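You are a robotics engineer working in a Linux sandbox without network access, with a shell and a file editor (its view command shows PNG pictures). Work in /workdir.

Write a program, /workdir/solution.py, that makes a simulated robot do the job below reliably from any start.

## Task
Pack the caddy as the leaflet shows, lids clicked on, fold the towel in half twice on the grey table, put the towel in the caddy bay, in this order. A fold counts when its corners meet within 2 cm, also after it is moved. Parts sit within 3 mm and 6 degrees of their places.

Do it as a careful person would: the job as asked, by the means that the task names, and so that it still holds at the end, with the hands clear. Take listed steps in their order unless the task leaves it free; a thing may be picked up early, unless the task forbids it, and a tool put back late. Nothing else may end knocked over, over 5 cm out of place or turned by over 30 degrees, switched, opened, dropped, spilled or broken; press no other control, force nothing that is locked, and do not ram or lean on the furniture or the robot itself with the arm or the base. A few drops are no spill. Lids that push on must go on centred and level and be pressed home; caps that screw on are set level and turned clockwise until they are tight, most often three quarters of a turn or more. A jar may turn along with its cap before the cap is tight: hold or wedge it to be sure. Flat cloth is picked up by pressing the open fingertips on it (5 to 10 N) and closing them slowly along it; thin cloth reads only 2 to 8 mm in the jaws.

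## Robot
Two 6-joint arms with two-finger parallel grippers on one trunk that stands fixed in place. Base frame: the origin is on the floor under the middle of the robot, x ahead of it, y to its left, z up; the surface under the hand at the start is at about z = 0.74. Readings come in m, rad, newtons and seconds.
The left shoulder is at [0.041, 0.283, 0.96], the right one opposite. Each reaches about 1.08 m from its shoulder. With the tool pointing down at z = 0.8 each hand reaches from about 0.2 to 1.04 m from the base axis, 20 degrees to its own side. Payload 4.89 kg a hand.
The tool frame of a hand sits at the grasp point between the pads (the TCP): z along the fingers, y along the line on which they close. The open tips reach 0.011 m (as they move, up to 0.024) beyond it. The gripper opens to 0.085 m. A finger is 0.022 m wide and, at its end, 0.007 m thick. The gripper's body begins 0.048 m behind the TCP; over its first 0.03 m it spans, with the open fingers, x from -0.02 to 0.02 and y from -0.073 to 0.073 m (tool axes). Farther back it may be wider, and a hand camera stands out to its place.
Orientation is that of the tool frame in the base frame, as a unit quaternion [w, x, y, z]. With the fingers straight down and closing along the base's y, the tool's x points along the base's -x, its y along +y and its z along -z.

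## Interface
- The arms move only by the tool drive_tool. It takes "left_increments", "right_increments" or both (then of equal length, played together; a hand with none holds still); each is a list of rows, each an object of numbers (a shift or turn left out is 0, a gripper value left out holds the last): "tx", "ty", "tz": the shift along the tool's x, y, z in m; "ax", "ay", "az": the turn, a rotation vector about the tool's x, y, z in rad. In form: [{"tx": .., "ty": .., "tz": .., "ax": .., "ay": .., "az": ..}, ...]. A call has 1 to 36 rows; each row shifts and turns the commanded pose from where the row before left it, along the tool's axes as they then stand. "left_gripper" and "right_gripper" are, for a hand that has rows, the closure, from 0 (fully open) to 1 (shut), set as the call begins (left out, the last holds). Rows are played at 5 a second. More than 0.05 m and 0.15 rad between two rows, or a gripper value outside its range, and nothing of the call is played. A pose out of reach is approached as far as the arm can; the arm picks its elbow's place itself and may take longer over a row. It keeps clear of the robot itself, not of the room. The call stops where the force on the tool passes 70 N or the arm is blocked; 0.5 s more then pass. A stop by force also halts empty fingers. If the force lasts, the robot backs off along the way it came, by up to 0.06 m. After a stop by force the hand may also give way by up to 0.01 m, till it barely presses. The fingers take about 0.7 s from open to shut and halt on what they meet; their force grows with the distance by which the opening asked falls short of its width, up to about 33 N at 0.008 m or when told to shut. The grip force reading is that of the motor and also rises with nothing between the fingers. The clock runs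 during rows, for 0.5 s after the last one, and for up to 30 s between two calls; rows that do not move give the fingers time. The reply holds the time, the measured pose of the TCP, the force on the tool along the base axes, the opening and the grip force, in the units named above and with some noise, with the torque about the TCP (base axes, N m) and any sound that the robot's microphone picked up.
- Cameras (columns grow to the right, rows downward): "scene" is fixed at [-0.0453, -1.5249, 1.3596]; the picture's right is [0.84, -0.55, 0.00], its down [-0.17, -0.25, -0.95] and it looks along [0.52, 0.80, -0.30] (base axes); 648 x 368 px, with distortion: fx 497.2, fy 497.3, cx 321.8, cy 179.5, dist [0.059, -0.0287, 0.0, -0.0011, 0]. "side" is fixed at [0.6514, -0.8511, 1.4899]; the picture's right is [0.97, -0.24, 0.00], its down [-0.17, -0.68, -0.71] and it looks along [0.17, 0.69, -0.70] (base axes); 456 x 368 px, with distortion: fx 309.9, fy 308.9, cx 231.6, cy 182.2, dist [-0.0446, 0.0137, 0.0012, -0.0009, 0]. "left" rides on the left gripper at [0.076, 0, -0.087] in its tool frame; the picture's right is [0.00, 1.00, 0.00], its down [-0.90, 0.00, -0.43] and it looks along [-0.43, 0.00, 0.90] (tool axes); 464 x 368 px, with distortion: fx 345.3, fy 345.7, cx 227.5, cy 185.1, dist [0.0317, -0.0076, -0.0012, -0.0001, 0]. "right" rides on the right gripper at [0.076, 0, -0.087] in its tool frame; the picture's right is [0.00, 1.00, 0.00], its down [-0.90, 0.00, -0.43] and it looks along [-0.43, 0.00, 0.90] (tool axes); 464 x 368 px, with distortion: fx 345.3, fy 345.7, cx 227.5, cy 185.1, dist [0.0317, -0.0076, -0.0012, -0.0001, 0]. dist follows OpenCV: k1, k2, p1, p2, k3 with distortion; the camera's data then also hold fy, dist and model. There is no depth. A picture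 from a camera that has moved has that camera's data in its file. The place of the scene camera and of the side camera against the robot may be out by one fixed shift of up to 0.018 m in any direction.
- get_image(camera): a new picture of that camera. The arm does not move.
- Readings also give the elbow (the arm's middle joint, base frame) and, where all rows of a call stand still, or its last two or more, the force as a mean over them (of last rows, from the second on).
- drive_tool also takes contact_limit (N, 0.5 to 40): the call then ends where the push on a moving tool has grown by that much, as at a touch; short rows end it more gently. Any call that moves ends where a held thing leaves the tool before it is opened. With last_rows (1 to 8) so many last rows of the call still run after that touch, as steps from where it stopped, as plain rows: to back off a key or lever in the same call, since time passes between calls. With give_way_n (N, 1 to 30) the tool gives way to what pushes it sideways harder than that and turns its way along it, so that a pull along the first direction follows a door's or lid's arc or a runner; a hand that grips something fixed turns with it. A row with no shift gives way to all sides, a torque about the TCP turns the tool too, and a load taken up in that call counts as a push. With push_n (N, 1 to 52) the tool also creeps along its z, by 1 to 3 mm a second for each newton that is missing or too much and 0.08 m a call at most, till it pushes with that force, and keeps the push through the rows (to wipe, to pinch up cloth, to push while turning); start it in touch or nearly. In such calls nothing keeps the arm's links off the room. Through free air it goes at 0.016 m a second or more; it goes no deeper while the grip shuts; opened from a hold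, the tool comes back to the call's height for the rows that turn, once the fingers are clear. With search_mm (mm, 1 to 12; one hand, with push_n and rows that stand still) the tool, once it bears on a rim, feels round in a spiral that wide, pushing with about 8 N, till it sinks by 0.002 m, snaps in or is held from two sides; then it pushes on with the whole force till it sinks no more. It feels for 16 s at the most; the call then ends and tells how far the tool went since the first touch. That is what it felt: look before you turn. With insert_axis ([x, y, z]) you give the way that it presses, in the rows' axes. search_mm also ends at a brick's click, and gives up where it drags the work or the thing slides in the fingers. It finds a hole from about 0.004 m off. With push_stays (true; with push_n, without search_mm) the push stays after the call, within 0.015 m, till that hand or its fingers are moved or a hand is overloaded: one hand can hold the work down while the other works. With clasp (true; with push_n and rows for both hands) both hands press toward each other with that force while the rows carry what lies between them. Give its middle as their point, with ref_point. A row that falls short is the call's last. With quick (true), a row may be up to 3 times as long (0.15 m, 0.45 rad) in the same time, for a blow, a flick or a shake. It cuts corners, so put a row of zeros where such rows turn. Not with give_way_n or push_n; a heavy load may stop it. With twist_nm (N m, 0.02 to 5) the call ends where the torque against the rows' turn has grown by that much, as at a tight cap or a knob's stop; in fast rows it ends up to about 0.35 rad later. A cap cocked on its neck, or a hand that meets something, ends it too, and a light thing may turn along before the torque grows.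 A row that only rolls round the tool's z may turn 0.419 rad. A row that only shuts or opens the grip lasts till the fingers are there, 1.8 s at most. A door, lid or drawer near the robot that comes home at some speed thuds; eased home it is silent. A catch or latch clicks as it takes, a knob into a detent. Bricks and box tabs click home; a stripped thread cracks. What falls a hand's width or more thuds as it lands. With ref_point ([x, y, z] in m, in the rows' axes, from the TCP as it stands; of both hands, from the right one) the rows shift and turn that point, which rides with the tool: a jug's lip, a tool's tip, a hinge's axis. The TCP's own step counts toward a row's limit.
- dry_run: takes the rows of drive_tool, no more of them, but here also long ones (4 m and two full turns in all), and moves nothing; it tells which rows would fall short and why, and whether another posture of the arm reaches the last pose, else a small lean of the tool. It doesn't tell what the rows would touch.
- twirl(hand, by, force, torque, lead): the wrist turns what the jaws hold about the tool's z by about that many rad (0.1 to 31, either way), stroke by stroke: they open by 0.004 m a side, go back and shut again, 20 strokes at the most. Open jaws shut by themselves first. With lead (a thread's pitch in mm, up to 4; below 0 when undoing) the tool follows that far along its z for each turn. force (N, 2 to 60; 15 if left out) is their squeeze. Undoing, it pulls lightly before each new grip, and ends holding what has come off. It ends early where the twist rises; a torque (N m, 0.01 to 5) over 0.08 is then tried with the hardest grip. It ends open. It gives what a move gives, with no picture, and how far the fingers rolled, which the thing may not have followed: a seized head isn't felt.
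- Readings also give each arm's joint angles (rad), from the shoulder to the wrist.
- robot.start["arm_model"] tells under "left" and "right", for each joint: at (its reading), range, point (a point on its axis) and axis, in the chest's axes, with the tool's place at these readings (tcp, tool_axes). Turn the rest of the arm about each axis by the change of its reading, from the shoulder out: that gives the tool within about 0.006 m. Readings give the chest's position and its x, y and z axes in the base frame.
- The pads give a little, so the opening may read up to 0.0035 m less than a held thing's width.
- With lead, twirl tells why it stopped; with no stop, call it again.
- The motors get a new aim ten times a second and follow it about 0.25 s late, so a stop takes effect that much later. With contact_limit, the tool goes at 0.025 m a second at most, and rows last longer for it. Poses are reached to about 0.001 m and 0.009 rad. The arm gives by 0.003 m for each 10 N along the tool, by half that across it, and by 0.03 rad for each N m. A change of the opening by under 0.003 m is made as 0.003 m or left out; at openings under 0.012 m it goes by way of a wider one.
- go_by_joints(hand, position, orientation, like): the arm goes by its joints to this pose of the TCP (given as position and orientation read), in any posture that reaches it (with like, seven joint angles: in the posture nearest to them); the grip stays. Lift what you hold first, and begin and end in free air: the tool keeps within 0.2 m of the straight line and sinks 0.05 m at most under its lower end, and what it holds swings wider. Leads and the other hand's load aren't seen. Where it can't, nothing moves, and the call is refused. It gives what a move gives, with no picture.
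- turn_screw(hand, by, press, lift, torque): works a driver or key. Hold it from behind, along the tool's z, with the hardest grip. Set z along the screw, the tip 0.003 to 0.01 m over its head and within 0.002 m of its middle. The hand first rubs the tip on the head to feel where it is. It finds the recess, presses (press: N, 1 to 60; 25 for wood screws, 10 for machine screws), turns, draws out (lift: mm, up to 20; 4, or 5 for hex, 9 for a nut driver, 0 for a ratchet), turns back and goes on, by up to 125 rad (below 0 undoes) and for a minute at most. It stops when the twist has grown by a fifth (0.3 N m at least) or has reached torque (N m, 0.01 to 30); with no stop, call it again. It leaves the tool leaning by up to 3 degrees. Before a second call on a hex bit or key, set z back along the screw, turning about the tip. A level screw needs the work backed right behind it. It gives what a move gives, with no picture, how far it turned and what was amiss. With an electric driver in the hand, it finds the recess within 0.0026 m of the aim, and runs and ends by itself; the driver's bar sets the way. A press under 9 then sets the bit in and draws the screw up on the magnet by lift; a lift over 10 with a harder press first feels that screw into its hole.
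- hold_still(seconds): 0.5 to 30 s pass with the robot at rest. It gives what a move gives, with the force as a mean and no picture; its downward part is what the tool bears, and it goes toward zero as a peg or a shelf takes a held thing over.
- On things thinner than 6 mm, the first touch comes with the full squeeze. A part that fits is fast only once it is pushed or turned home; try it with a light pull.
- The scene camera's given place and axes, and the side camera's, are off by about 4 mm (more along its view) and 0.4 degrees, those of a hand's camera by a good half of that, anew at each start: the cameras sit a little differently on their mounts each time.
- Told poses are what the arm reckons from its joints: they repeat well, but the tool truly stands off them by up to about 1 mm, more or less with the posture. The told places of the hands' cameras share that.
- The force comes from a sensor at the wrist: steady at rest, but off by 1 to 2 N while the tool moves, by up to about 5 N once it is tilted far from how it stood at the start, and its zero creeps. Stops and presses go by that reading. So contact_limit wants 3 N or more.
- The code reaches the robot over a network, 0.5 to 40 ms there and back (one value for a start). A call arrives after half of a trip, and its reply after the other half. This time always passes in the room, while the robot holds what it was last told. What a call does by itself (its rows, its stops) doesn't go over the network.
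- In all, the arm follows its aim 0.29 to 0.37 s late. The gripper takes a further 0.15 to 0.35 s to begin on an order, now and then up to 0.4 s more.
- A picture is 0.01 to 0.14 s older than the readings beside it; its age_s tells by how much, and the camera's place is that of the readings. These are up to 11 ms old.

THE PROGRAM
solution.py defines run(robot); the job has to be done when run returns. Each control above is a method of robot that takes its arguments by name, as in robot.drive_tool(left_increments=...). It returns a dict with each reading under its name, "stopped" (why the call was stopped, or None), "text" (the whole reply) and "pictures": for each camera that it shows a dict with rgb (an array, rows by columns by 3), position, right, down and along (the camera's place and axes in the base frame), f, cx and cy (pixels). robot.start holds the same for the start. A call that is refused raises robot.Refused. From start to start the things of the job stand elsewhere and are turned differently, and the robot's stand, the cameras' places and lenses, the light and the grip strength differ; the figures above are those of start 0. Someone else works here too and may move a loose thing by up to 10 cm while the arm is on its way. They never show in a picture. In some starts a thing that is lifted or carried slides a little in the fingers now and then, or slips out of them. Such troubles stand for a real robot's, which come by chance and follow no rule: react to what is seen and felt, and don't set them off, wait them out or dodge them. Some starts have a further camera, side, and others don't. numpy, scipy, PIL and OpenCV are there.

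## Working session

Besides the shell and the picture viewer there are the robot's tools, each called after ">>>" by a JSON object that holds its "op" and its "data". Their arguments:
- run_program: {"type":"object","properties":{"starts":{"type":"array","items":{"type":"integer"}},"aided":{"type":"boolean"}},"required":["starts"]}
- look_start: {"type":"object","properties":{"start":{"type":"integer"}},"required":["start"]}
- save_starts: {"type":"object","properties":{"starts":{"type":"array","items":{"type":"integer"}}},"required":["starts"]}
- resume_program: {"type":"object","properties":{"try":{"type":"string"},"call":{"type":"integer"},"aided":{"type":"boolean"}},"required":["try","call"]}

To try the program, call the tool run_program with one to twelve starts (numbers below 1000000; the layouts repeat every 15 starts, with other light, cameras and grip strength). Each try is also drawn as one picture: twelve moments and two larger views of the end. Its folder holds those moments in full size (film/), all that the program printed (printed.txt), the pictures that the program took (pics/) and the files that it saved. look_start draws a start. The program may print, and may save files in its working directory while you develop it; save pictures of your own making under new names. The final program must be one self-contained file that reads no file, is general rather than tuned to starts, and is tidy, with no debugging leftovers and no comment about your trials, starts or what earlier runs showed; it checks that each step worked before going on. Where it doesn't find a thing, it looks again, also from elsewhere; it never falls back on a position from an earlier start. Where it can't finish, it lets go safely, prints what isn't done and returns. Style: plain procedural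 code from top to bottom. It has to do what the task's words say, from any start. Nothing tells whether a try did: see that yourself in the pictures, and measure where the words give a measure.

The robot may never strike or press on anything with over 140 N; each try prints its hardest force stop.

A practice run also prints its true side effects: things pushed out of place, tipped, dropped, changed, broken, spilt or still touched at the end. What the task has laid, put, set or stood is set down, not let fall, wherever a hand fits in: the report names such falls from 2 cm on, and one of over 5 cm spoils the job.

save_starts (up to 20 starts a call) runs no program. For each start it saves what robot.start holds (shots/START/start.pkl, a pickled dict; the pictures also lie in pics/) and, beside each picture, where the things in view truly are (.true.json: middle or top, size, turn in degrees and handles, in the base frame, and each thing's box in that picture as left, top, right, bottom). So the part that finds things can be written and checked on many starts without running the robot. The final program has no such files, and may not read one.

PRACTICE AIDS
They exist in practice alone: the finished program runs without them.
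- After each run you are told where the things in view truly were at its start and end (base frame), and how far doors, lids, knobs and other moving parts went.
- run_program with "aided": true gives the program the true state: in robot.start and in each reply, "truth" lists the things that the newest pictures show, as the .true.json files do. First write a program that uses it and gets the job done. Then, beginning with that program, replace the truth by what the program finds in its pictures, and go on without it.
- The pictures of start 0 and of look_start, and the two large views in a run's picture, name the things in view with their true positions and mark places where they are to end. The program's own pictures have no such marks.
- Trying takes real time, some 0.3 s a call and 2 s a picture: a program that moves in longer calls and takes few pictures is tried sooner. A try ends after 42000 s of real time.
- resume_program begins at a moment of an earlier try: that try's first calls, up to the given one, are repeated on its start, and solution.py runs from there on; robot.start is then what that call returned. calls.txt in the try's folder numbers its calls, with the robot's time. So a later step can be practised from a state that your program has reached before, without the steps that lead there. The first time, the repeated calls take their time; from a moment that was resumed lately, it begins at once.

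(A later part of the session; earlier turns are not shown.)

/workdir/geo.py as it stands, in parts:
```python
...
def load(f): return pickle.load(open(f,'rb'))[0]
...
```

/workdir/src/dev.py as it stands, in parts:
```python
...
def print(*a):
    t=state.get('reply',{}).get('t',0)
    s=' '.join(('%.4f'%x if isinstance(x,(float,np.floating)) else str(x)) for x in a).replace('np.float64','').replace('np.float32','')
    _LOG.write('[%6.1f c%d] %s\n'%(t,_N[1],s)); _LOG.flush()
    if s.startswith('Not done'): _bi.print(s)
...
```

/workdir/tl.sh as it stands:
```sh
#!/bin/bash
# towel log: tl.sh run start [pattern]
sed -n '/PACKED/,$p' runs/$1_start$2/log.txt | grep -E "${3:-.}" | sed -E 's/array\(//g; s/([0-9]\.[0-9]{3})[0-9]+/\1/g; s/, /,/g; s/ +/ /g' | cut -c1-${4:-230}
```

```bash
cd /workdir; ls runs | tail -15; ls runs/009_start6 | tail -40; cat fake.py t_towel.py mont.py
```

```text
008_start7
008_start8
008_start9
009_start0
009_start1
009_start10
009_start11
009_start2
009_start3
009_start4
009_start5
009_start6
009_start7
009_start8
009_start9
387_scene_pinched.png
390_scene_hang2.png
392_scene_draped.png
394_scene_opened.png
397_right_spread.pkl
399_right_pinch.pkl
407_scene_pinched.png
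410_scene_hang2.png
412_scene_draped.png
414_scene_opened.png
417_left_survey.pkl
418_right_flat.png
420_left_pinch.pkl
421_right_pinch.pkl
428_scene_pinched.png
430_scene_mid.png
432_scene_over.png
434_scene_opened.png
437_left_survey.pkl
438_right_fold1.png
448_right_pinched.png
450_right_mid.png
452_right_over.png
454_right_opened.png
457_left_survey.pkl
458_right_fold2.png
469_left_pinched.png
471_left_hang4.png
473_left_abovebay.png
475_left_inbay.png
477_left_opened.png
480_right_do_towel.pkl
481_left_end.png
calls.txt
film
film.png
log.txt
pics
printed.txt
solution.py
# kinematic stand-in: catches coding errors and reach problems offline (no physics, no real pictures)
import json,sys,time,pickle
import numpy as np
src=open('/workdir/final.py').read()
exec(src); np.set_printoptions(precision=3,suppress=True,linewidth=200)
note=lambda *a:None
LOG=[]
class Fake:
    def __init__(s):
        s.p={'left':np.array([.58,.21,1.06]),'right':np.array([.68,-.38,1.04])}; s.R={h:POINTING_DOWN.copy() for h in HANDS}; s.o={h:.085 for h in HANDS}; s.t=0; s.start=s.rep()
    def rep(s):
        r={'text':'heard: snap','stopped':None,'t':s.t}
        for h in HANDS:
            x,y,z,w=Rotation.from_matrix(s.R[h]).as_quat(); r.update({h+'_position':s.p[h].copy(),h+'_orientation':[w,x,y,z],h+'_opening':s.o[h],h+'_force':[0,0,0]})
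        return r
    def drive_tool(s,**k):
        n=0
        for h in HANDS:
            if h+'_gripper' in k:
                s.o[h]=.085*(1-k[h+'_gripper'])
                if len(k[h+'_increments'])==1 and s.o[h]<.06 and round(s.o[h]+.008,4) in (NECK,LID_WIDTH,WATCH_LENGTH,WATCH_WIDTH): s.o[h]+=.008
                if s.o[h]<.002: s.o[h]=.003
            rows=k.get(h+'_increments',[]); n=max(n,len(rows))
            for r in rows:
                d=np.array([r.get(a,0) for a in('tx','ty','tz')]); a=np.array([r.get(a,0) for a in('ax','ay','az')])
                assert length(d)<=.05 and length(a)<=.15,(d,a)
                s.p[h]=s.p[h]+s.R[h]@d; s.R[h]=s.R[h]@Rotation.from_rotvec(a).as_matrix()
                state['reply']=s.rep(); pose=pose_of(h); LOG.append((h,pose,state['held'] and state['held']['thing']))
                if spare_reach(h,pose)<0: print('  out of reach',h,pose,spare_reach(h,pose),sys._getframe(4).f_code.co_name)
        s.t+=n*.2+.5
        return s.rep()
def layout(s):
    T=json.load(open(f'/workdir/shots/{s}/pics/000_scene.true.json'))['things']; g=lambda n:[x for x in T if x['name']==n]
    b=g('caddy bay')[0]; robot=Fake(); state.clear()
    state.update(robot=robot,reply=robot.start,heard='',held=None,mouth={},order=list(COLOURS),caddy=np.array([*b['top'][:2],np.radians(b['yaw']+90)]),rack=np.array([*g('caddy divider')[1]['centre'][:2],0]),stowed=set(),loose={})
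    tw=g('towel')[0]; cs=np.array(tw['corners'])[:,:2]; state['towel']=np.concatenate([np.linspace(a,b,8) for a,b in zip(cs,np.roll(cs,1,0))]); state['tw']=tw; state['bay0']=np.array(b['top'][:2])
    for k,n in(('bottle','sports bottle'),('lid','bottle lid')):
        for c,x in zip(COLOURS,g(n)): state['loose'][k,c]=np.array([*x['centre'][:2],0])
    w=g('black stopwatch')[0]; state['loose'][WATCH]=np.array([*w['centre'][:2],wrapped(np.radians(w['yaw']+90))])
exec(open('/workdir/fake.py').read())
BAYS=[[0,0]]*12
peek=lambda t:None
def poly(c):
    c=np.array(c,float); p=loop(c,0.001); return p,np.ones(len(p),bool)
def look(h): return h
stage=[0]
def towel_outline(view,z=0):
    f=sys._getframe(1).f_code.co_name; g=sys._getframe(2).f_code.co_name; y=state['middle']
    if f=='corner_near':
        t=tips_of(view)[:2]; return poly([t,t+(.1,0),t+(.1,.1),t+(0,.1)])
    if f=='trail': return poly([(.72,y+.29),(.62,y),(.72,y-.17),(.82,y)])
    if f=='spread': return poly([(.83,y+.27),(.63,y-.06),(.83,y-.19)])
    stage[0]+=1
    A=np.array(state['tw']['own_corners'])[3,:2]
    return poly([None,[A,A+(.1,-.3),A+(.3,-.2),A+(.25,.0)],[(.63,y-.205),(.91,y-.205),(.91,y+.205),(.63,y+.205)],[(.63,y-.205),(.77,y-.205),(.77,y+.205),(.63,y+.205)],
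       [(.63,y-.205),(.77,y-.205),(.77,y),(.63,y)],[(.63,y-.205),(.77,y-.205),(.77,y),(.63,y)]][stage[0]])
for s in (0,9,11,4,7):
    layout(s); state['pinching']=set(); stage[0]=0; BAYS=[[9,9]]*s+[state['bay0']]; LOG.clear(); do_towel(); print(s,state['robot'].t, 'max lean',max(length(p[3:5]) for h,p,_ in LOG)/DEGREE)
import sys, cv2, numpy as np
def mont(ims, out, cols=3, scale=1.0, labels=None):
    ims=[cv2.imread(i) if isinstance(i,str) else i for i in ims]
    ims=[cv2.resize(i,None,fx=scale,fy=scale,interpolation=cv2.INTER_CUBIC if scale>1 else cv2.INTER_AREA) for i in ims]
    ims=[cv2.cvtColor(i,cv2.COLOR_GRAY2BGR) if i.ndim==2 else i for i in ims]
    h=max(i.shape[0] for i in ims); w=max(i.shape[1] for i in ims)
    rows=(len(ims)+cols-1)//cols
    M=np.zeros((rows*h,cols*w,3),np.uint8)
    for k,i in enumerate(ims):
        i=i.copy()
        if labels: cv2.putText(i,str(labels[k]),(4,14),cv2.FONT_HERSHEY_SIMPLEX,0.5,(0,255,255),1,cv2.LINE_AA)
        M[k//cols*h:k//cols*h+i.shape[0],k%cols*w:k%cols*w+i.shape[1]]=i
    cv2.imwrite(out,M)
if __name__=='__main__':
    f=sys.argv[4:]
    mont(f,sys.argv[1],int(sys.argv[2]),float(sys.argv[3]),[ '/'.join(x.split('/')[-3::2]) for x in f])
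```

```bash
cd /workdir && ./tl.sh 009 6 'PEEK|goal|rectangle|variant|Trouble|Not|pressed|trail|!' 260; python3 - <<'E'
import json
t=json.load(open('shots/6/pics/000_scene.true.json')) if False else None
import glob
f=sorted(glob.glob('shots/6/**/*true.json',recursive=True)); print(f)
d=json.load(open(f[0]))
print(json.dumps(d)[:6000])
E
```

```text
[ 510.0 c303] PEEK heap [[876,424,3],[890,267,2],[762,206,20],[639,424,3]] d [158,247,237,143,296,251] open 0.430 top 57 tips []
[ 518.1 c308] pressed {'left': (0.002)} [[0.1,0. ,5.8])]
[ 523.8 c313] PEEK pinched [[863,395,11],[891,266,3],[762,206,20],[639,425,3]] d [132,214,226,143,298,252] open 0.430 top 55 tips [[863,394,2]]
[ 529.5 c315] PEEK hang [[699,-14,491],[692,-23,251],[720,-36,20],[772,86,133]] d [240,472,379,233,179,174] open 0.140 top 504 tips [[701,-16,482]]
[ 537.1 c319] PEEK trailed [[720,444,48],[729,284,3],[697,-11,3],[748,231,4]] d [166,458,219,297,56,247] open 0.480 top 61 tips [[720,444,39]]
[ 537.1 c319] trail length 0.455 [ 0.697 -0.011]
[ 544.2 c324] pressed {'right': (0.003)} [[-1.3,-0.2, 6.3])]
[ 549.9 c329] PEEK pinched [[720,444,49],[729,284,3],[693,20,2],[748,231,4]] d [167,427,219,266,56,218] open 0.470 top 61 tips [[720,443,40],[691,21,3]]
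[ 554.5 c332] PEEK hang2 [[566,419,119],[582,327,-120],[567,14,109],[596,109,-94]] d [257,405,377,388,220,226] open 0.250 top 132 tips [[565,420,110],[565,12,110]]
[ 557.3 c334] PEEK draped [[831,417,17],[619,335,3],[831,14,7],[606,118,3]] d [228,403,374,385,217,248] open 0.580 top 30 tips [[830,418,8],[830,13,8]]
[ 559.0 c336] PEEK opened [[831,417,17],[619,335,3],[829,15,21],[604,119,3]] d [228,402,375,383,217,249] open 0.580 top 30 tips [[830,418,8]]
[ 571.5 c344] pressed {'right': (0.002)} [[ 0.1,-0.5, 7.1])]
[ 577.8 c349] PEEK pinched [[831,417,18],[619,335,3],[825,13,25],[636,125,4]] d [228,404,351,383,211,221] open 0.580 top 31 tips [[830,418,8],[637,124,3]]
[ 582.4 c352] PEEK hang2 [[566,331,174],[581,361,-71],[509,-42,-78],[565,-18,166]] d [247,454,349,409,447,251] open 0.170 top 187 tips [[565,332,165],[565,-19,165]]
[ 585.5 c354] PEEK draped [[886,330,19],[677,379,3],[628,-31,6],[886,-18,9]] d [215,444,348,413,449,258] open 0.900 top 31 tips [[884,330,9],[885,-20,8]]
[ 587.3 c356] PEEK opened [[893,339,32],[677,379,3],[628,-31,6],[897,-26,17]] d [222,456,365,413,461,269] open 0.900 top 32 tips []
[ 592.7 c360] PEEK flat [[941,328,11],[677,379,3],[628,-31,6],[897,-26,17]] d [269,476,357,413,461,269] open 0.920 top 38 tips []
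[ 592.7 c360] rectangle ((0.296),(0.411)) 0.856 [[0.627,-0.031],[0.899,-0.063],[0.944,0.325],[0.675,0.377]] all seen 1.000
[ 600.7 c365] pressed {'left': (0.005)} [[ 0.8,-1.3, 2.8])]
[ 607.0 c371] PEEK pinched [[914,312,19],[680,379,3],[628,-30,6],[897,-27,17]] d [244,446,339,412,461,269] open 0.910 top 25 tips [[909,311,2]]
[ 612.5 c373] PEEK hang [[701,-14,501],[645,-47,241],[759,19,21],[702,-78,128]] d [268,485,378,256,130,155] open 0.110 top 501 tips [[701,-16,484]]
[ 619.1 c377] PEEK trailed [[724,445,56],[637,257,3],[767,-6,3],[643,135,19]] d [214,456,323,293,123,188] open 0.490 top 56 tips [[720,445,39]]
[ 619.1 c377] trail length 0.452 [ 0.767 -0.005]
[ 626.4 c382] pressed {'right': (0.002)} [[-2.3, 0. , 7.3])]
[ 632.1 c387] PEEK pinched [[724,445,57],[637,257,3],[765,26,3],[644,134,19]] d [214,424,323,264,124,163] open 0.480 top 57 tips [[720,445,40],[763,27,3]]
[ 636.5 c390] PEEK hang2 [[568,415,127],[535,321,-108],[567,14,110],[503,127,-115]] d [255,401,382,378,197,260] open 0.320 top 127 tips [[565,419,110],[564,12,110]]
[ 639.3 c392] PEEK draped [[833,414,25],[608,310,3],[832,14,8],[598,130,3]] d [249,400,369,371,180,261] open 0.600 top 25 tips [[830,417,9],[830,12,8]]
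[ 641.0 c394] PEEK opened [[833,414,26],[608,310,3],[836,7,3],[597,132,3]] d [249,408,368,379,178,270] open 0.600 top 30 tips [[829,417,9]]
[ 653.8 c402] pressed {'right': (0.002)} [[ 0.4,-0.6, 6.5])]
[ 660.2 c407] PEEK pinched [[833,414,26],[608,310,3],[827,-16,3],[626,139,4]] d [249,431,345,393,172,254] open 0.600 top 26 tips [[829,417,9],[628,139,3]]
[ 665.0 c410] PEEK hang2 [[568,328,182],[497,361,-74],[513,-45,-84],[565,-17,166]] d [268,461,345,406,453,257] open 0.230 top 182 tips [[565,331,165],[565,-19,165]]
[ 668.1 c412] PEEK draped [[888,327,25],[646,375,3],[628,-38,8],[885,-19,10]] d [248,448,346,413,461,258] open 0.950 top 25 tips [[884,331,8],[885,-21,9]]
[ 669.9 c414] PEEK opened [[904,334,15],[646,376,3],[628,-38,8],[895,-31,17]] d [262,463,365,414,477,267] open 0.960 top 25 tips []
[ 675.3 c418] PEEK flat [[912,347,5],[646,376,3],[628,-38,8],[895,-31,17]] d [268,478,379,414,477,267] open 0.980 top 25 tips []
[ 675.3 c418] rectangle ((0.288),(0.412)) 0.923 [[0.627,-0.038],[0.902,-0.046],[0.914,0.344],[0.643,0.373]] all seen 0.989
[ 685.2 c424] pressed {'left': (0.002),'right': (0.003)} [[ 0. ,-1.3, 5.9]),[-1.1,-0.5, 6.9])]
[ 694.9 c428] PEEK pinched [[906,341,5],[654,369,3],[642,-43,8],[891,-26,15]] d [254,466,367,412,461,250] open 0.980 top 16 tips [[907,340,2],[893,-24,3]]
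[ 694.9 c428] goal left [0.665 0.343] mate [[ 0.627 -0.038]
[ 694.9 c428] goal right [0.656 0.007] mate [[ 0.627 -0.038]
[ 697.6 c430] PEEK mid [[778,336,99],[654,369,3],[641,-43,9],[766,-2,106]] d [160,413,338,412,401,163] open 0.660 top 106 tips [[778,335,96],[766,-1,93]]
[ 700.3 c432] PEEK over [[667,345,14],[646,363,3],[642,-43,9],[657,7,23]] d [30,389,338,406,357,54] open 0.530 top 40 tips [[666,344,11],[657,8,10]]
[ 702.0 c434] PEEK opened [[652,331,27],[647,360,3],[642,-40,8],[642,-2,18]] d [38,372,333,400,362,39] open 0.540 top 36 tips []
[ 708.9 c437] rectangle ((0.160),(0.420)) 0.900 [[0.640,-0.041],[0.772,-0.052],[0.779,0.367],[0.643,0.357]] all seen 1.000
[ 708.9 c438] PEEK fold1 [[652,331,27],[647,360,3],[642,-40,8],[641,-3,13]] d [38,372,334,400,363,37] open 0.540 top 36 tips []
[ 708.9 c438] fold 2 variant 0 0
[ 716.5 c442] pressed {'left': (0.006)} [[-0.6,-1.3, 3.6])]
[ 723.6 c448] PEEK pinched [[662,332,21],[675,334,3],[642,-40,8],[641,-3,13]] d [22,373,336,375,339,37] open 0.520 top 37 tips [[673,330,4]]
[ 723.6 c448] goal left [ 0.665 -0.010] mate [[ 0.640 -0.041]
[ 726.6 c450] PEEK mid [[657,159,170],[674,162,156],[642,-40,8],[641,-3,13]] d [22,257,226,252,221,37] open 0.340 top 170 tips [[669,160,155]]
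[ 729.5 c452] PEEK over [[653,-12,39],[670,-12,22],[642,-40,8],[640,-3,6]] d [24,43,37,42,35,37] open 0.280 top 48 tips [[665,-10,22]]
[ 731.2 c454] PEEK opened [[630,-24,20],[655,-25,38],[642,-40,8],[641,-3,9]] d [31,23,26,36,39,37] open 0.280 top 48 tips []
[ 735.8 c457] rectangle ((0.169),(0.213)) 0.890 [[0.619,-0.043],[0.772,-0.049],[0.803,0.139],[0.633,0.166]] all seen 1.000
[ 735.8 c458] PEEK fold2 [[630,-24,14],[649,-23,37],[642,-40,8],[641,-3,9]] d [30,21,24,34,35,37] open 0.290 top 48 tips []
[ 747.1 c463] pressed {'right': (0.012)} [[0. ,0.5,6. ])]
[ 753.6 c469] PEEK pinched [[630,-13,15],[657,-10,36],[651,-10,20],[640,6,6]] d [34,22,23,17,38,24] open 0.260 top 48 tips [[678,-5,10]]
[ 756.4 c471] PEEK hang4 [[633,92,221],[662,106,241],[656,98,228],[646,95,206]] d [38,25,20,16,40,24] open 0.110 top 241 tips [[684,95,216]]
[ 759.7 c473] PEEK above bay [[677,-235,171],[707,-221,194],[702,-230,181],[693,-234,159]] d [40,27,20,17,40,24] open 0.150 top 194 tips [[729,-232,170]]
[ 762.4 c475] PEEK in bay [[676,-372,10],[698,-365,48],[693,-373,35],[684,-365,9]] d [44,30,11,16,41,29] open 0.240 top 56 tips [[720,-375,23]]
[ 764.6 c477] PEEK opened [[675,-363,8],[696,-374,37],[683,-393,10],[684,-357,7]] d [37,31,11,35,37,36] open 0.260 top 51 tips []
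[ 768.4 c480] rectangle ((0.173),(0.219)) 0.798 [[0.684,-0.394],[0.845,-0.394],[0.822,-0.195],[0.649,-0.195]] all seen 1.000
[ 768.4 c481] PEEK end [[672,-365,11],[692,-379,37],[683,-394,13],[683,-361,11]] d [36,31,12,30,33,33] open 0.260 top 51 tips []
['shots/6/pics/000_left.true.json', 'shots/6/pics/000_right.true.json', 'shots/6/pics/000_scene.true.json', 'shots/6/pics/000_side.true.json']
{"time_s": 0.0, "things": [{"name": "training caddy", "centre": [0.772, -0.348, 0.77], "size": [0.331, 0.262, 0.06], "yaw": -94.0, "tilt": 0, "foot_top_z": [0.74, 0.8]}, {"name": "caddy divider", "centre": [0.965, -0.274, 0.782], "size": [0.003, 0.063, 0.076], "yaw": -90.0, "tilt": 0, "foot_top_z": [0.744, 0.82]}, {"name": "caddy divider", "centre": [0.965, -0.31, 0.782], "size": [0.003, 0.063, 0.076], "yaw": -90.0, "tilt": 0, "foot_top_z": [0.744, 0.82]}, {"name": "caddy divider", "centre": [0.965, -0.346, 0.782], "size": [0.003, 0.063, 0.076], "yaw": -90.0, "tilt": 0, "foot_top_z": [0.744, 0.82]}, {"name": "black stopwatch", "centre": [0.953, -0.59, 0.75], "size": [0.049, 0.064, 0.02], "yaw": -3.0, "tilt": 0, "foot_top_z": [0.74, 0.76]}, {"name": "sports bottle", "centre": [1.012, 0.07, 0.81], "size": [0.056, 0.056, 0.14], "yaw": -44.0, "tilt": 0, "foot_top_z": [0.74, 0.88], "box": [130, 322, 176, 376]}, {"name": "sports bottle", "centre": [0.914, -0.092, 0.81], "size": [0.056, 0.056, 0.14], "yaw": 47.0, "tilt": 0, "foot_top_z": [0.74, 0.88], "box": [-9, 272, 40, 324]}, {"name": "sports bottle", "centre": [0.979, -0.201, 0.81], "size": [0.056, 0.056, 0.14], "yaw": 172.0, "tilt": 0, "foot_top_z": [0.74, 0.88], "box": [-11, 312, -6, 325]}, {"name": "sports bottle", "centre": [0.688, 0.011, 0.81], "size": [0.056, 0.056, 0.14], "yaw": 40.0, "tilt": 0, "foot_top_z": [0.74, 0.88], "box":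 [0, 117, 110, 211]}, {"name": "bottle lid", "centre": [0.724, 0.114, 0.757], "size": [0.048, 0.047, 0.034], "yaw": -177.0, "tilt": 0, "foot_top_z": [0.74, 0.774], "box": [153, 149, 194, 190]}, {"name": "bottle lid", "centre": [0.793, -0.117, 0.757], "size": [0.048, 0.047, 0.034], "yaw": -37.0, "tilt": 0, "foot_top_z": [0.74, 0.774], "box": [-10, 200, 22, 236]}, {"name": "bottle lid", "centre": [0.775, -0.014, 0.757], "size": [0.048, 0.047, 0.034], "yaw": 73.0, "tilt": 0, "foot_top_z": [0.74, 0.774], "box": [56, 187, 97, 224]}, {"name": "bottle lid", "centre": [0.676, -0.087, 0.757], "size": [0.048, 0.047, 0.034], "yaw": -128.0, "tilt": 0, "foot_top_z": [0.74, 0.774], "box": [-11, 109, 22, 153]}, {"name": "towel", "centre": [0.806, 0.329, 0.756], "corners": [[0.755, 0.204, 0.749], [0.906, 0.265, 0.763], [0.876, 0.424, 0.743], [0.639, 0.424, 0.743]], "top_z": 0.797, "own_corners": [[0.876, 0.424, 0.743], [0.89, 0.267, 0.742], [0.762, 0.206, 0.76], [0.639, 0.424, 0.743]], "lies_open": 0.43, "box": [245, 97, 445, 304]}, {"name": "grey table", "top": [0.945, -0.075, 0.74], "size": [1.23, 0.68], "yaw": -90.0}, {"name": "caddy bay", "top": [0.74, -0.318, 0.744], "size": [0.264, 0.182], "yaw": -94.0}]}
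```

```bash
cd /workdir && python3 mont.py v/a.png 3 1.0 runs/009_start6/{418_right_flat,438_right_fold1,448_right_pinched,452_right_over,458_right_fold2,469_left_pinched,471_left_hang4,475_left_inbay,481_left_end}.png
```

```text
(no output)
```

View /workdir/v/a.png

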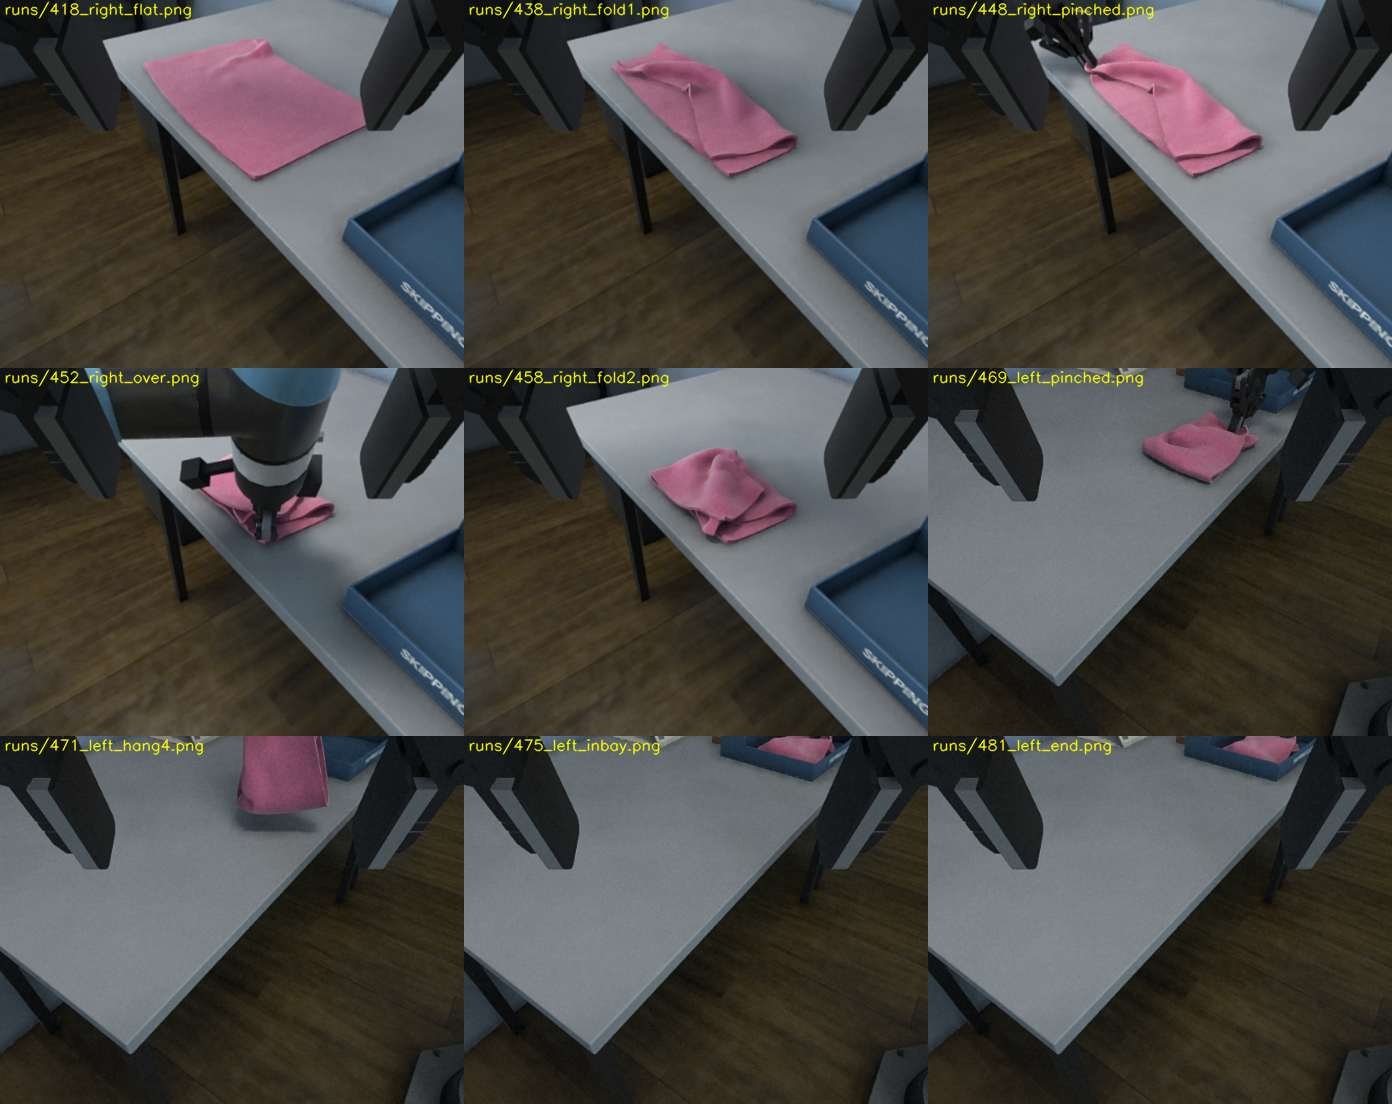

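View /workdir/runs/009_start6/film.png

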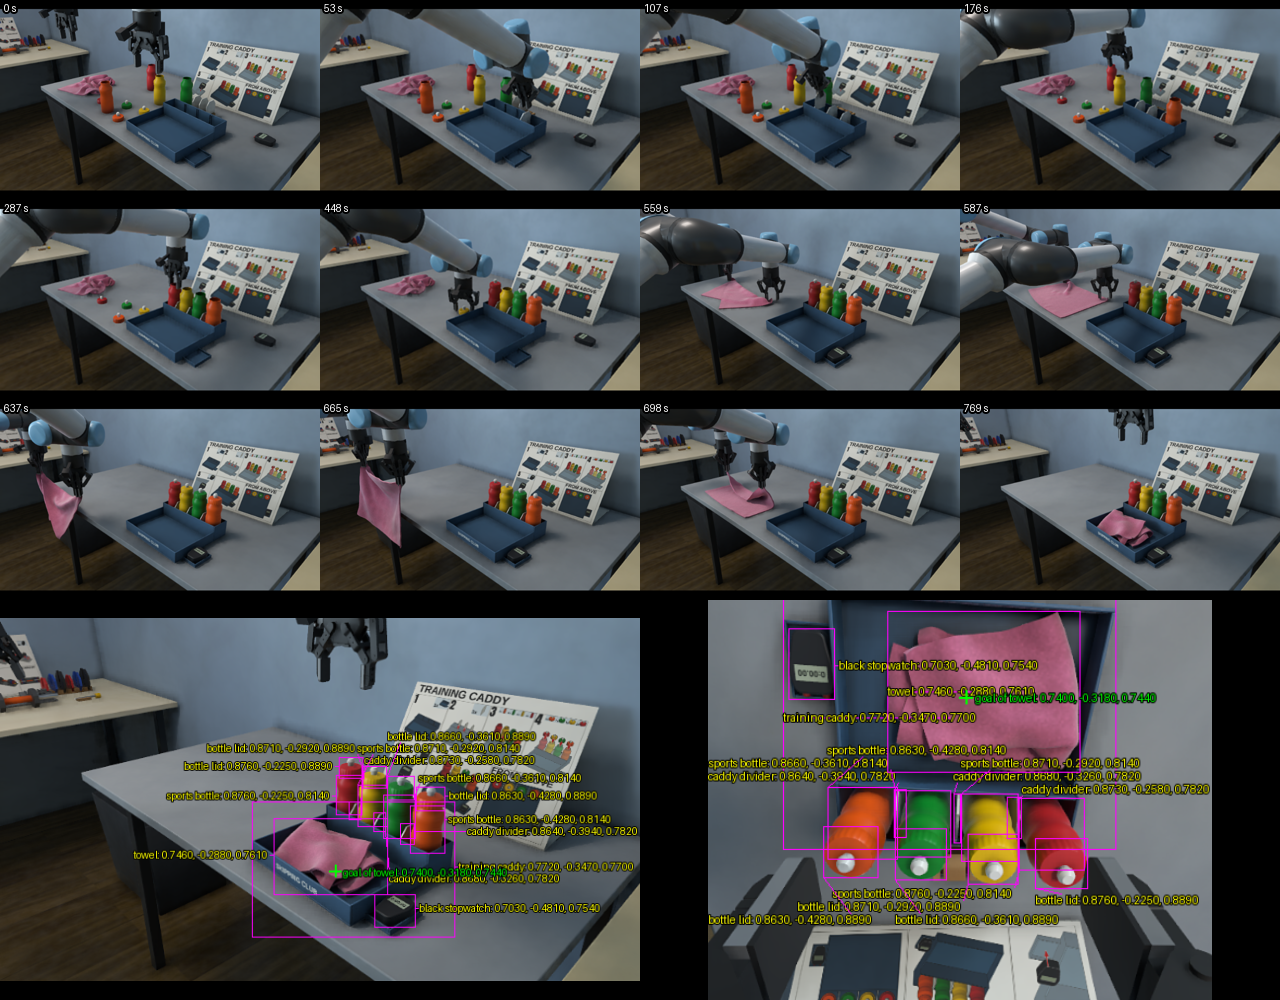

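```bash
cd /workdir && for s in 0 1 2 4 5 8 9 10 11; do echo "== $s"; ./tl.sh 009 $s 'PEEK (heap|pinched|hang |draped|opened|trailed)' 200 | head -9 | cut -c14-; done 2>/dev/null | head -70; ls runs/008_start0 | head -40
```

```text
== 0
 PEEK heap [[889,351,3],[908,199,3],[805,199,56],[671,371,3]] d [153,182,219,116,293,224] open 0.420 top 56 tips []
 PEEK pinched [[889,351,3],[908,199,3],[803,200,58],[698,352,3]] d [153,182,191,119,260,193] open 0.410 top 58 tips [[699,352,3]]
 PEEK hang [[692,-171,101],[746,29,5],[726,-57,248],[701,-61,483]] d [228,189,398,259,488,236] open 0.160 top 493 tips [[700,-62,483]]
 PEEK trailed [[643,13,3],[745,8,3],[603,181,3],[723,397,39]] d [102,173,394,224,391,250] open 0.500 top 50 tips [[722,397,39]]
 PEEK opened [[634,47,3],[745,8,3],[589,254,3],[806,403,31]] d [118,212,396,291,401,265] open 0.550 top 33 tips []
 PEEK pinched [[634,47,3],[745,8,3],[589,257,3],[789,386,17]] d [118,215,373,294,381,238] open 0.540 top 27 tips [[776,386,4]]
 PEEK hang [[681,32,134],[758,-38,28],[705,-124,259],[707,-56,505]] d [149,201,382,252,480,255] open 0.120 top 514 tips [[701,-60,487]]
 PEEK trailed [[706,178,3],[824,65,8],[651,238,3],[729,398,55]] d [163,81,227,245,349,185] open 0.340 top 65 tips [[720,397,38]]
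 PEEK opened [[706,178,3],[824,65,8],[651,238,3],[730,414,43]] d [163,81,241,245,363,197] open 0.340 top 54 tips []
== 1
 PEEK heap [[873,335,6],[881,179,3],[746,131,22],[642,351,3]] d [156,241,232,145,294,244] open 0.420 top 59 tips []
 PEEK pinched [[873,335,6],[881,179,3],[746,131,22],[669,326,6]] d [156,241,204,145,258,210] open 0.410 top 59 tips [[669,326,7]]
 PEEK hang [[652,-54,123],[768,-83,15],[644,25,276],[699,-91,485]] d [161,172,367,308,475,245] open 0.150 top 499 tips [[698,-91,485]]
 PEEK trailed [[735,203,3],[801,-50,16],[591,259,3],[724,368,38]] d [262,155,169,374,426,175] open 0.590 top 54 tips [[722,368,39]]
 PEEK pinched [[735,203,3],[802,-48,16],[591,259,3],[724,369,38]] d [260,155,170,373,425,176] open 0.590 top 54 tips [[722,368,39],[824,-23,0]]
 PEEK opened [[750,211,3],[791,-43,23],[578,272,-3],[817,394,3]] d [258,183,195,381,438,268] open 0.670 top 38 tips []
 PEEK pinched [[750,211,3],[769,-29,23],[578,272,-3],[817,394,3]] d [242,183,195,357,426,268] open 0.660 top 38 tips [[767,-22,4]]
 PEEK hang [[750,-38,259],[693,-88,505],[586,-204,122],[718,-66,3]] d [257,271,260,414,503,225] open 0.110 top 505 tips [[700,-91,486]]
 PEEK trailed [[695,210,3],[718,369,62],[684,-12,14],[715,-35,14]] d [171,223,246,386,407,39] open 0.440 top 62 tips [[720,370,40]]
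== 2
 PEEK heap [[921,364,3],[934,206,3],[834,229,47],[688,360,3]] d [159,167,233,112,290,201] open 0.410 top 56 tips []
 PEEK pinched [[906,337,3],[934,206,3],[834,229,47],[688,361,3]] d [134,137,219,112,291,202] open 0.400 top 57 tips [[904,337,2]]
 PEEK hang [[702,-90,486],[731,-97,254],[748,-70,24],[697,30,146]] d [234,465,361,232,170,166] open 0.110 top 507 tips [[700,-90,485]]
 PEEK trailed [[722,373,43],[714,193,10],[751,-66,3],[667,152,3]] d [183,442,231,262,63,234] open 0.510 top 57 tips [[720,372,42]]
 PEEK pinched [[722,373,43],[714,193,10],[745,-40,3],[667,152,3]] d [183,416,231,235,63,207] open 0.500 top 58 tips [[720,372,42],[753,-37,3]]
 PEEK draped [[832,342,8],[609,237,4],[826,-70,8],[635,6,3]] d [247,412,390,376,232,206] open 0.570 top 33 tips [[830,343,8],[830,-63,8]]
 PEEK opened [[832,342,8],[608,238,5],[839,-68,3],[632,8,3]] d [247,410,389,383,231,221] open 0.580 top 36 tips [[830,343,8]]
 PEEK pinched [[832,342,8],[609,238,5],[841,-76,3],[664,18,4]] d [246,418,365,390,227,200] open 0.570 top 35 tips [[830,343,8],[665,18,2]]
 PEEK draped [[887,254,9],[663,294,5],[633,-121,3],[886,-95,11]] d [228,453,349,416,448,254] open 0.920 top 34 tips [[885,256,9],[886,-96,9]]
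== 4
 PEEK heap [[856,258,4],[876,99,3],[751,114,70],[619,255,3]] d [160,190,237,143,301,204] open 0.420 top 70 tips []
 PEEK pinched [[840,227,3],[876,99,3],[751,114,70],[620,257,3]] d [133,159,222,143,301,205] open 0.410 top 70 tips [[838,229,2]]
 PEEK hang [[702,-90,485],[720,-82,261],[787,-80,34],[675,-13,146]] d [225,459,349,237,141,172] open 0.120 top 513 tips [[699,-90,483]]
 PEEK trailed [[725,369,41],[751,171,4],[760,-68,3],[626,99,3]] d [203,440,290,239,144,214] open 0.520 top 69 tips [[721,370,41]]
 PEEK pinched [[725,369,41],[751,171,4],[749,-60,2],[626,99,3]] d [203,431,290,231,144,201] open 0.510 top 69 tips [[721,370,41],[769,-48,4]]
 PEEK draped [[831,342,8],[604,245,3],[820,-85,4],[641,20,3]] d [247,427,374,394,228,208] open 0.560 top 37 tips [[830,344,8],[829,-63,9]]
 PEEK opened [[831,342,8],[604,245,3],[829,-88,3],[639,22,3]] d [247,430,373,402,226,220] open 0.560 top 37 tips [[829,344,8]]
 PEEK pinched [[831,342,9],[604,246,3],[833,-95,7],[671,33,3]] d [247,437,348,411,223,207] open 0.570 top 37 tips [[829,344,8],[672,33,2]]
 PEEK draped [[887,250,8],[656,292,3],[630,-124,3],[885,-93,9]] d [235,454,343,417,448,257] open 0.910 top 36 tips [[885,253,7],[885,-94,9]]
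== 5
 PEEK heap [[863,450,4],[872,287,3],[744,201,3],[622,431,3]] d [163,276,242,154,289,260] open 0.440 top 61 tips []
 PEEK pinched [[873,424,4],[871,287,3],[744,201,3],[622,431,3]] d [137,258,251,153,288,260] open 0.440 top 60 tips [[870,424,4]]
 PEEK opened [[870,448,6],[871,287,3],[744,201,3],[621,431,3]] d [161,277,250,153,289,261] open 0.450 top 59 tips []
 PEEK pinched [[870,448,6],[871,287,3],[742,199,3],[648,417,2]] d [161,280,224,156,258,237] open 0.450 top 59 tips [[649,416,3]]
 PEEK hang [[732,-65,96],[687,50,3],[699,27,246],[701,-14,483]] d [155,179,392,244,484,241] open 0.140 top 493 tips [[699,-14,484]]
 PEEK trailed [[631,78,3],[688,41,3],[693,313,3],[721,448,39]] d [68,243,382,272,410,142] open 0.520 top 51 tips [[719,448,41]]
 PEEK pinched [[631,79,3],[690,54,2],[693,314,3],[721,449,39]] d [64,243,382,260,398,142] open 0.510 top 51 tips [[719,448,41],[705,46,4]]
 PEEK draped [[746,58,3],[817,14,1],[617,297,3],[833,419,7]] d [84,272,371,347,405,248] open 0.440 top 36 tips [[830,420,8],[829,15,8]]
 PEEK opened [[740,68,3],[806,29,2],[618,299,3],[833,419,7]] d [77,261,363,329,391,246] open 0.460 top 35 tips [[830,421,8]]
== 8
 PEEK heap [[853,314,3],[873,160,2],[771,123,43],[618,298,3]] d [155,212,236,116,290,236] open 0.410 top 57 tips []
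 PEEK pinched [[834,285,4],[873,160,2],[771,123,43],[618,298,3]] d [131,178,216,116,290,236] open 0.400 top 57 tips [[837,282,2]]
 PEEK hang [[695,-86,484],[709,-22,261],[775,-82,31],[738,17,142]] d [232,460,360,247,129,153] open 0.100 top 509 tips [[700,-86,483]]
 PEEK trailed [[713,374,41],[709,205,3],[785,-57,3],[718,121,3]] d [173,439,256,273,84,190] open 0.450 top 61 tips [[717,374,39]]
 PEEK pinched [[713,375,41],[709,206,3],[773,-43,2],[718,122,3]] d [173,424,256,257,84,174] open 0.440 top 62 tips [[717,375,39],[796,-33,5]]
 PEEK draped [[828,350,11],[624,257,3],[809,-68,2],[643,26,3]] d [224,419,373,374,232,191] open 0.560 top 32 tips [[830,348,9],[830,-57,10]]
 PEEK opened [[828,350,11],[624,257,3],[800,-58,6],[642,27,3]] d [224,409,373,361,231,179] open 0.560 top 32 tips [[830,348,9]]
 PEEK pinched [[828,350,11],[624,257,3],[824,-99,6],[674,37,4]] d [224,449,349,408,226,202] open 0.570 top 32 tips [[830,348,9],[676,38,4]]
 PEEK draped [[882,264,10],[682,317,3],[625,-95,3],[885,-90,9]] d [207,442,354,416,455,260] open 0.900 top 31 tips [[885,261,8],[886,-91,10]]
== 9
 PEEK heap [[855,273,4],[870,116,2],[766,89,50],[622,268,3]] d [158,210,233,118,291,234] open 0.410 top 55 tips []
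 PEEK pinched [[835,245,4],[870,116,2],[761,83,47],[622,269,3]] d [134,183,214,122,291,236] open 0.400 top 56 tips [[838,243,3]]
 PEEK hang [[694,-90,484],[726,-68,252],[747,-109,26],[775,5,139]] d [235,461,367,231,143,163] open 0.140 top 506 tips [[699,-91,483]]
 PEEK trailed [[716,370,42],[725,231,3],[696,-88,3],[769,153,3]] d [145,460,227,320,90,252] open 0.560 top 59 tips [[721,370,41]]
 PEEK pinched [[716,370,43],[725,231,3],[695,-57,3],[769,153,3]] d [145,429,227,290,90,223] open 0.540 top 59 tips [[721,370,41],[697,-56,3]]
 PEEK draped [[827,345,9],[637,230,3],[829,-66,8],[603,45,3]] d [222,411,374,353,188,252] open 0.550 top 31 tips [[829,342,7],[830,-64,9]]
 PEEK opened [[827,345,9],[637,230,3],[837,-68,3],[603,45,3]] d [222,413,374,359,188,260] open 0.550 top 33 tips [[829,342,7]]
 PEEK pinched [[827,345,9],[637,230,3],[832,-86,3],[635,52,3]] d [222,431,350,371,178,241] open 0.550 top 32 tips [[829,342,7],[636,54,2]]
 PEEK draped [[883,257,10],[674,298,3],[634,-113,8],[884,-96,10]] d [213,446,353,413,447,251] open 0.920 top 26 tips [[885,254,8],[885,-97,9]]
003_left_tw.pkl
009_right_tw.pkl
011_right_tw.pkl
012_left_do_towel.pkl
017_left_tw.pkl
023_right_tw.pkl
025_right_tw.pkl
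026_left_do_towel.pkl
031_left_tw.pkl
037_right_tw.pkl
039_right_tw.pkl
040_left_do_towel.pkl
045_left_tw.pkl
051_right_tw.pkl
053_right_tw.pkl
054_left_do_towel.pkl
059_left_tw.pkl
calls.txt
film
film.png
log.txt
pics
printed.txt
solution.py
```

```bash
cd /workdir && cp solution.py v/solution_009.py && cat > solution.py <<'E'
import time
def run(robot):
    print("begin", time.time())
    robot.hold_still(seconds=10)
    print("end", time.time())
E
head -5 runs/009_start0/calls.txt
```

```text
1 2.1 s drive_tool
2 3.4 s drive_tool
3 3.4 s get_image
4 7.1 s drive_tool
5 7.2 s get_image
```

>>> {"op": "resume_program", "data": {"try": "009_start0", "call": 1}}

```text
start 0: the program ran to its end; ended at 13 s after 1 calls; force stops 0; side effects: none; picture: runs/010_start0/film.png
truly, at the start (base frame, m): training caddy middle [0.761, -0.401, 0.77], turned -96.0 degrees; caddy divider middle [0.965, -0.324, 0.782], turned -90.0 degrees; caddy divider middle [0.965, -0.36, 0.782], turned -90.0 degrees; caddy divider middle [0.965, -0.396, 0.782], turned -90.0 degrees; black stopwatch middle [0.979, -0.491, 0.75], turned 51.0 degrees; sports bottle middle [0.974, -0.049, 0.81], turned -85.0 degrees; sports bottle middle [0.888, 0.075, 0.81], turned -27.0 degrees; sports bottle middle [0.688, -0.097, 0.81], turned 63.0 degrees; sports bottle middle [0.865, -0.153, 0.81], turned 165.0 degrees; bottle lid middle [0.695, 0.067, 0.757], turned -177.0 degrees; bottle lid middle [0.953, -0.162, 0.757], turned 137.0 degrees; bottle lid middle [0.793, 0.036, 0.757], turned -35.0 degrees; bottle lid middle [0.786, -0.068, 0.757], turned 29.0 degrees; towel middle [0.829, 0.267, 0.755], its own corners [[0.889, 0.351, 0.743], [0.908, 0.199, 0.743],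 [0.805, 0.199, 0.796], [0.671, 0.371, 0.743]], 42% lying open; grey table top [0.945, -0.125, 0.74], turned -90.0 degrees; caddy bay top [0.73, -0.37, 0.744], turned -96.0 degrees
truly, at the end (base frame, m): training caddy middle [0.761, -0.401, 0.77], turned -96.0 degrees; caddy divider middle [0.965, -0.324, 0.782], turned -90.0 degrees; caddy divider middle [0.965, -0.36, 0.782], turned -90.0 degrees; caddy divider middle [0.965, -0.396, 0.782], turned -90.0 degrees; black stopwatch middle [0.979, -0.491, 0.75], turned 51.0 degrees; sports bottle middle [0.974, -0.049, 0.81], turned -85.0 degrees; sports bottle middle [0.888, 0.075, 0.81], turned -27.0 degrees; sports bottle middle [0.688, -0.097, 0.81], turned 63.0 degrees; sports bottle middle [0.865, -0.153, 0.81], turned 165.0 degrees; bottle lid middle [0.695, 0.067, 0.757], turned -177.0 degrees; bottle lid middle [0.953, -0.162, 0.757], turned 137.0 degrees; bottle lid middle [0.793, 0.036, 0.757], turned -35.0 degrees; bottle lid middle [0.786, -0.068, 0.757], turned 29.0 degrees; towel middle [0.829, 0.267, 0.755], its own corners [[0.889, 0.351, 0.743], [0.908, 0.199, 0.743], [0.805, 0.199, 0.796], [0.671, 0.371, 0.743]], 42% lying open; grey table top [0.945, -0.125, 0.74], turned -90.0 degrees; caddy bay top [0.73, -0.37, 0.744], turned -96.0 degrees
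begin 1798628744.9611595
end 1798628762.6255655
```

>>> {"op": "resume_program", "data": {"try": "009_start1", "call": 1}}

```text
start 1: the program ran to its end; ended at 13 s after 1 calls; force stops 0; side effects: none; picture: runs/011_start1/film.png
truly, at the start (base frame, m): training caddy middle [0.761, -0.446, 0.77], turned -94.0 degrees; caddy divider middle [0.965, -0.374, 0.782], turned -90.0 degrees; caddy divider middle [0.965, -0.41, 0.782], turned -90.0 degrees; caddy divider middle [0.965, -0.446, 0.782], turned -90.0 degrees; black stopwatch middle [0.991, -0.564, 0.75], turned 61.0 degrees; sports bottle middle [1.068, 0.045, 0.81], turned -91.0 degrees; sports bottle middle [1.016, -0.297, 0.81], turned 11.0 degrees; sports bottle middle [0.755, 0.022, 0.81], turned 39.0 degrees; sports bottle middle [0.969, -0.03, 0.81], turned -19.0 degrees; bottle lid middle [0.688, -0.177, 0.757], turned 40.0 degrees; bottle lid middle [0.868, -0.135, 0.757], turned -15.0 degrees; bottle lid middle [0.775, -0.079, 0.757], turned 149.0 degrees; bottle lid middle [0.83, -0.22, 0.757], turned -128.0 degrees; towel middle [0.798, 0.245, 0.756], its own corners [[0.873, 0.335, 0.746], [0.881, 0.179, 0.743], [0.746, 0.131, 0.762], [0.642, 0.351, 0.743]], 42% lying open; grey table top [0.945, -0.175, 0.74], turned -90.0 degrees; caddy bay top [0.73, -0.416, 0.744], turned -94.0 degrees
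truly, at the end (base frame, m): training caddy middle [0.761, -0.446, 0.77], turned -94.0 degrees; caddy divider middle [0.965, -0.374, 0.782], turned -90.0 degrees; caddy divider middle [0.965, -0.41, 0.782], turned -90.0 degrees; caddy divider middle [0.965, -0.446, 0.782], turned -90.0 degrees; black stopwatch middle [0.991, -0.564, 0.75], turned 61.0 degrees; sports bottle middle [1.068, 0.045, 0.81], turned -91.0 degrees; sports bottle middle [1.016, -0.297, 0.81], turned 11.0 degrees; sports bottle middle [0.755, 0.022, 0.81], turned 39.0 degrees; sports bottle middle [0.969, -0.03, 0.81], turned -19.0 degrees; bottle lid middle [0.688, -0.177, 0.757], turned 40.0 degrees; bottle lid middle [0.868, -0.135, 0.757], turned -15.0 degrees; bottle lid middle [0.775, -0.079, 0.757], turned 149.0 degrees; bottle lid middle [0.83, -0.22, 0.757], turned -128.0 degrees; towel middle [0.798, 0.245, 0.756], its own corners [[0.873, 0.335, 0.746], [0.881, 0.179, 0.743], [0.746, 0.131, 0.762], [0.642, 0.351, 0.743]], 42% lying open; grey table top [0.945, -0.175, 0.74], turned -90.0 degrees; caddy bay top [0.73, -0.416, 0.744], turned -94.0 degrees
begin 1798628828.964765
end 1798628847.4430554
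```

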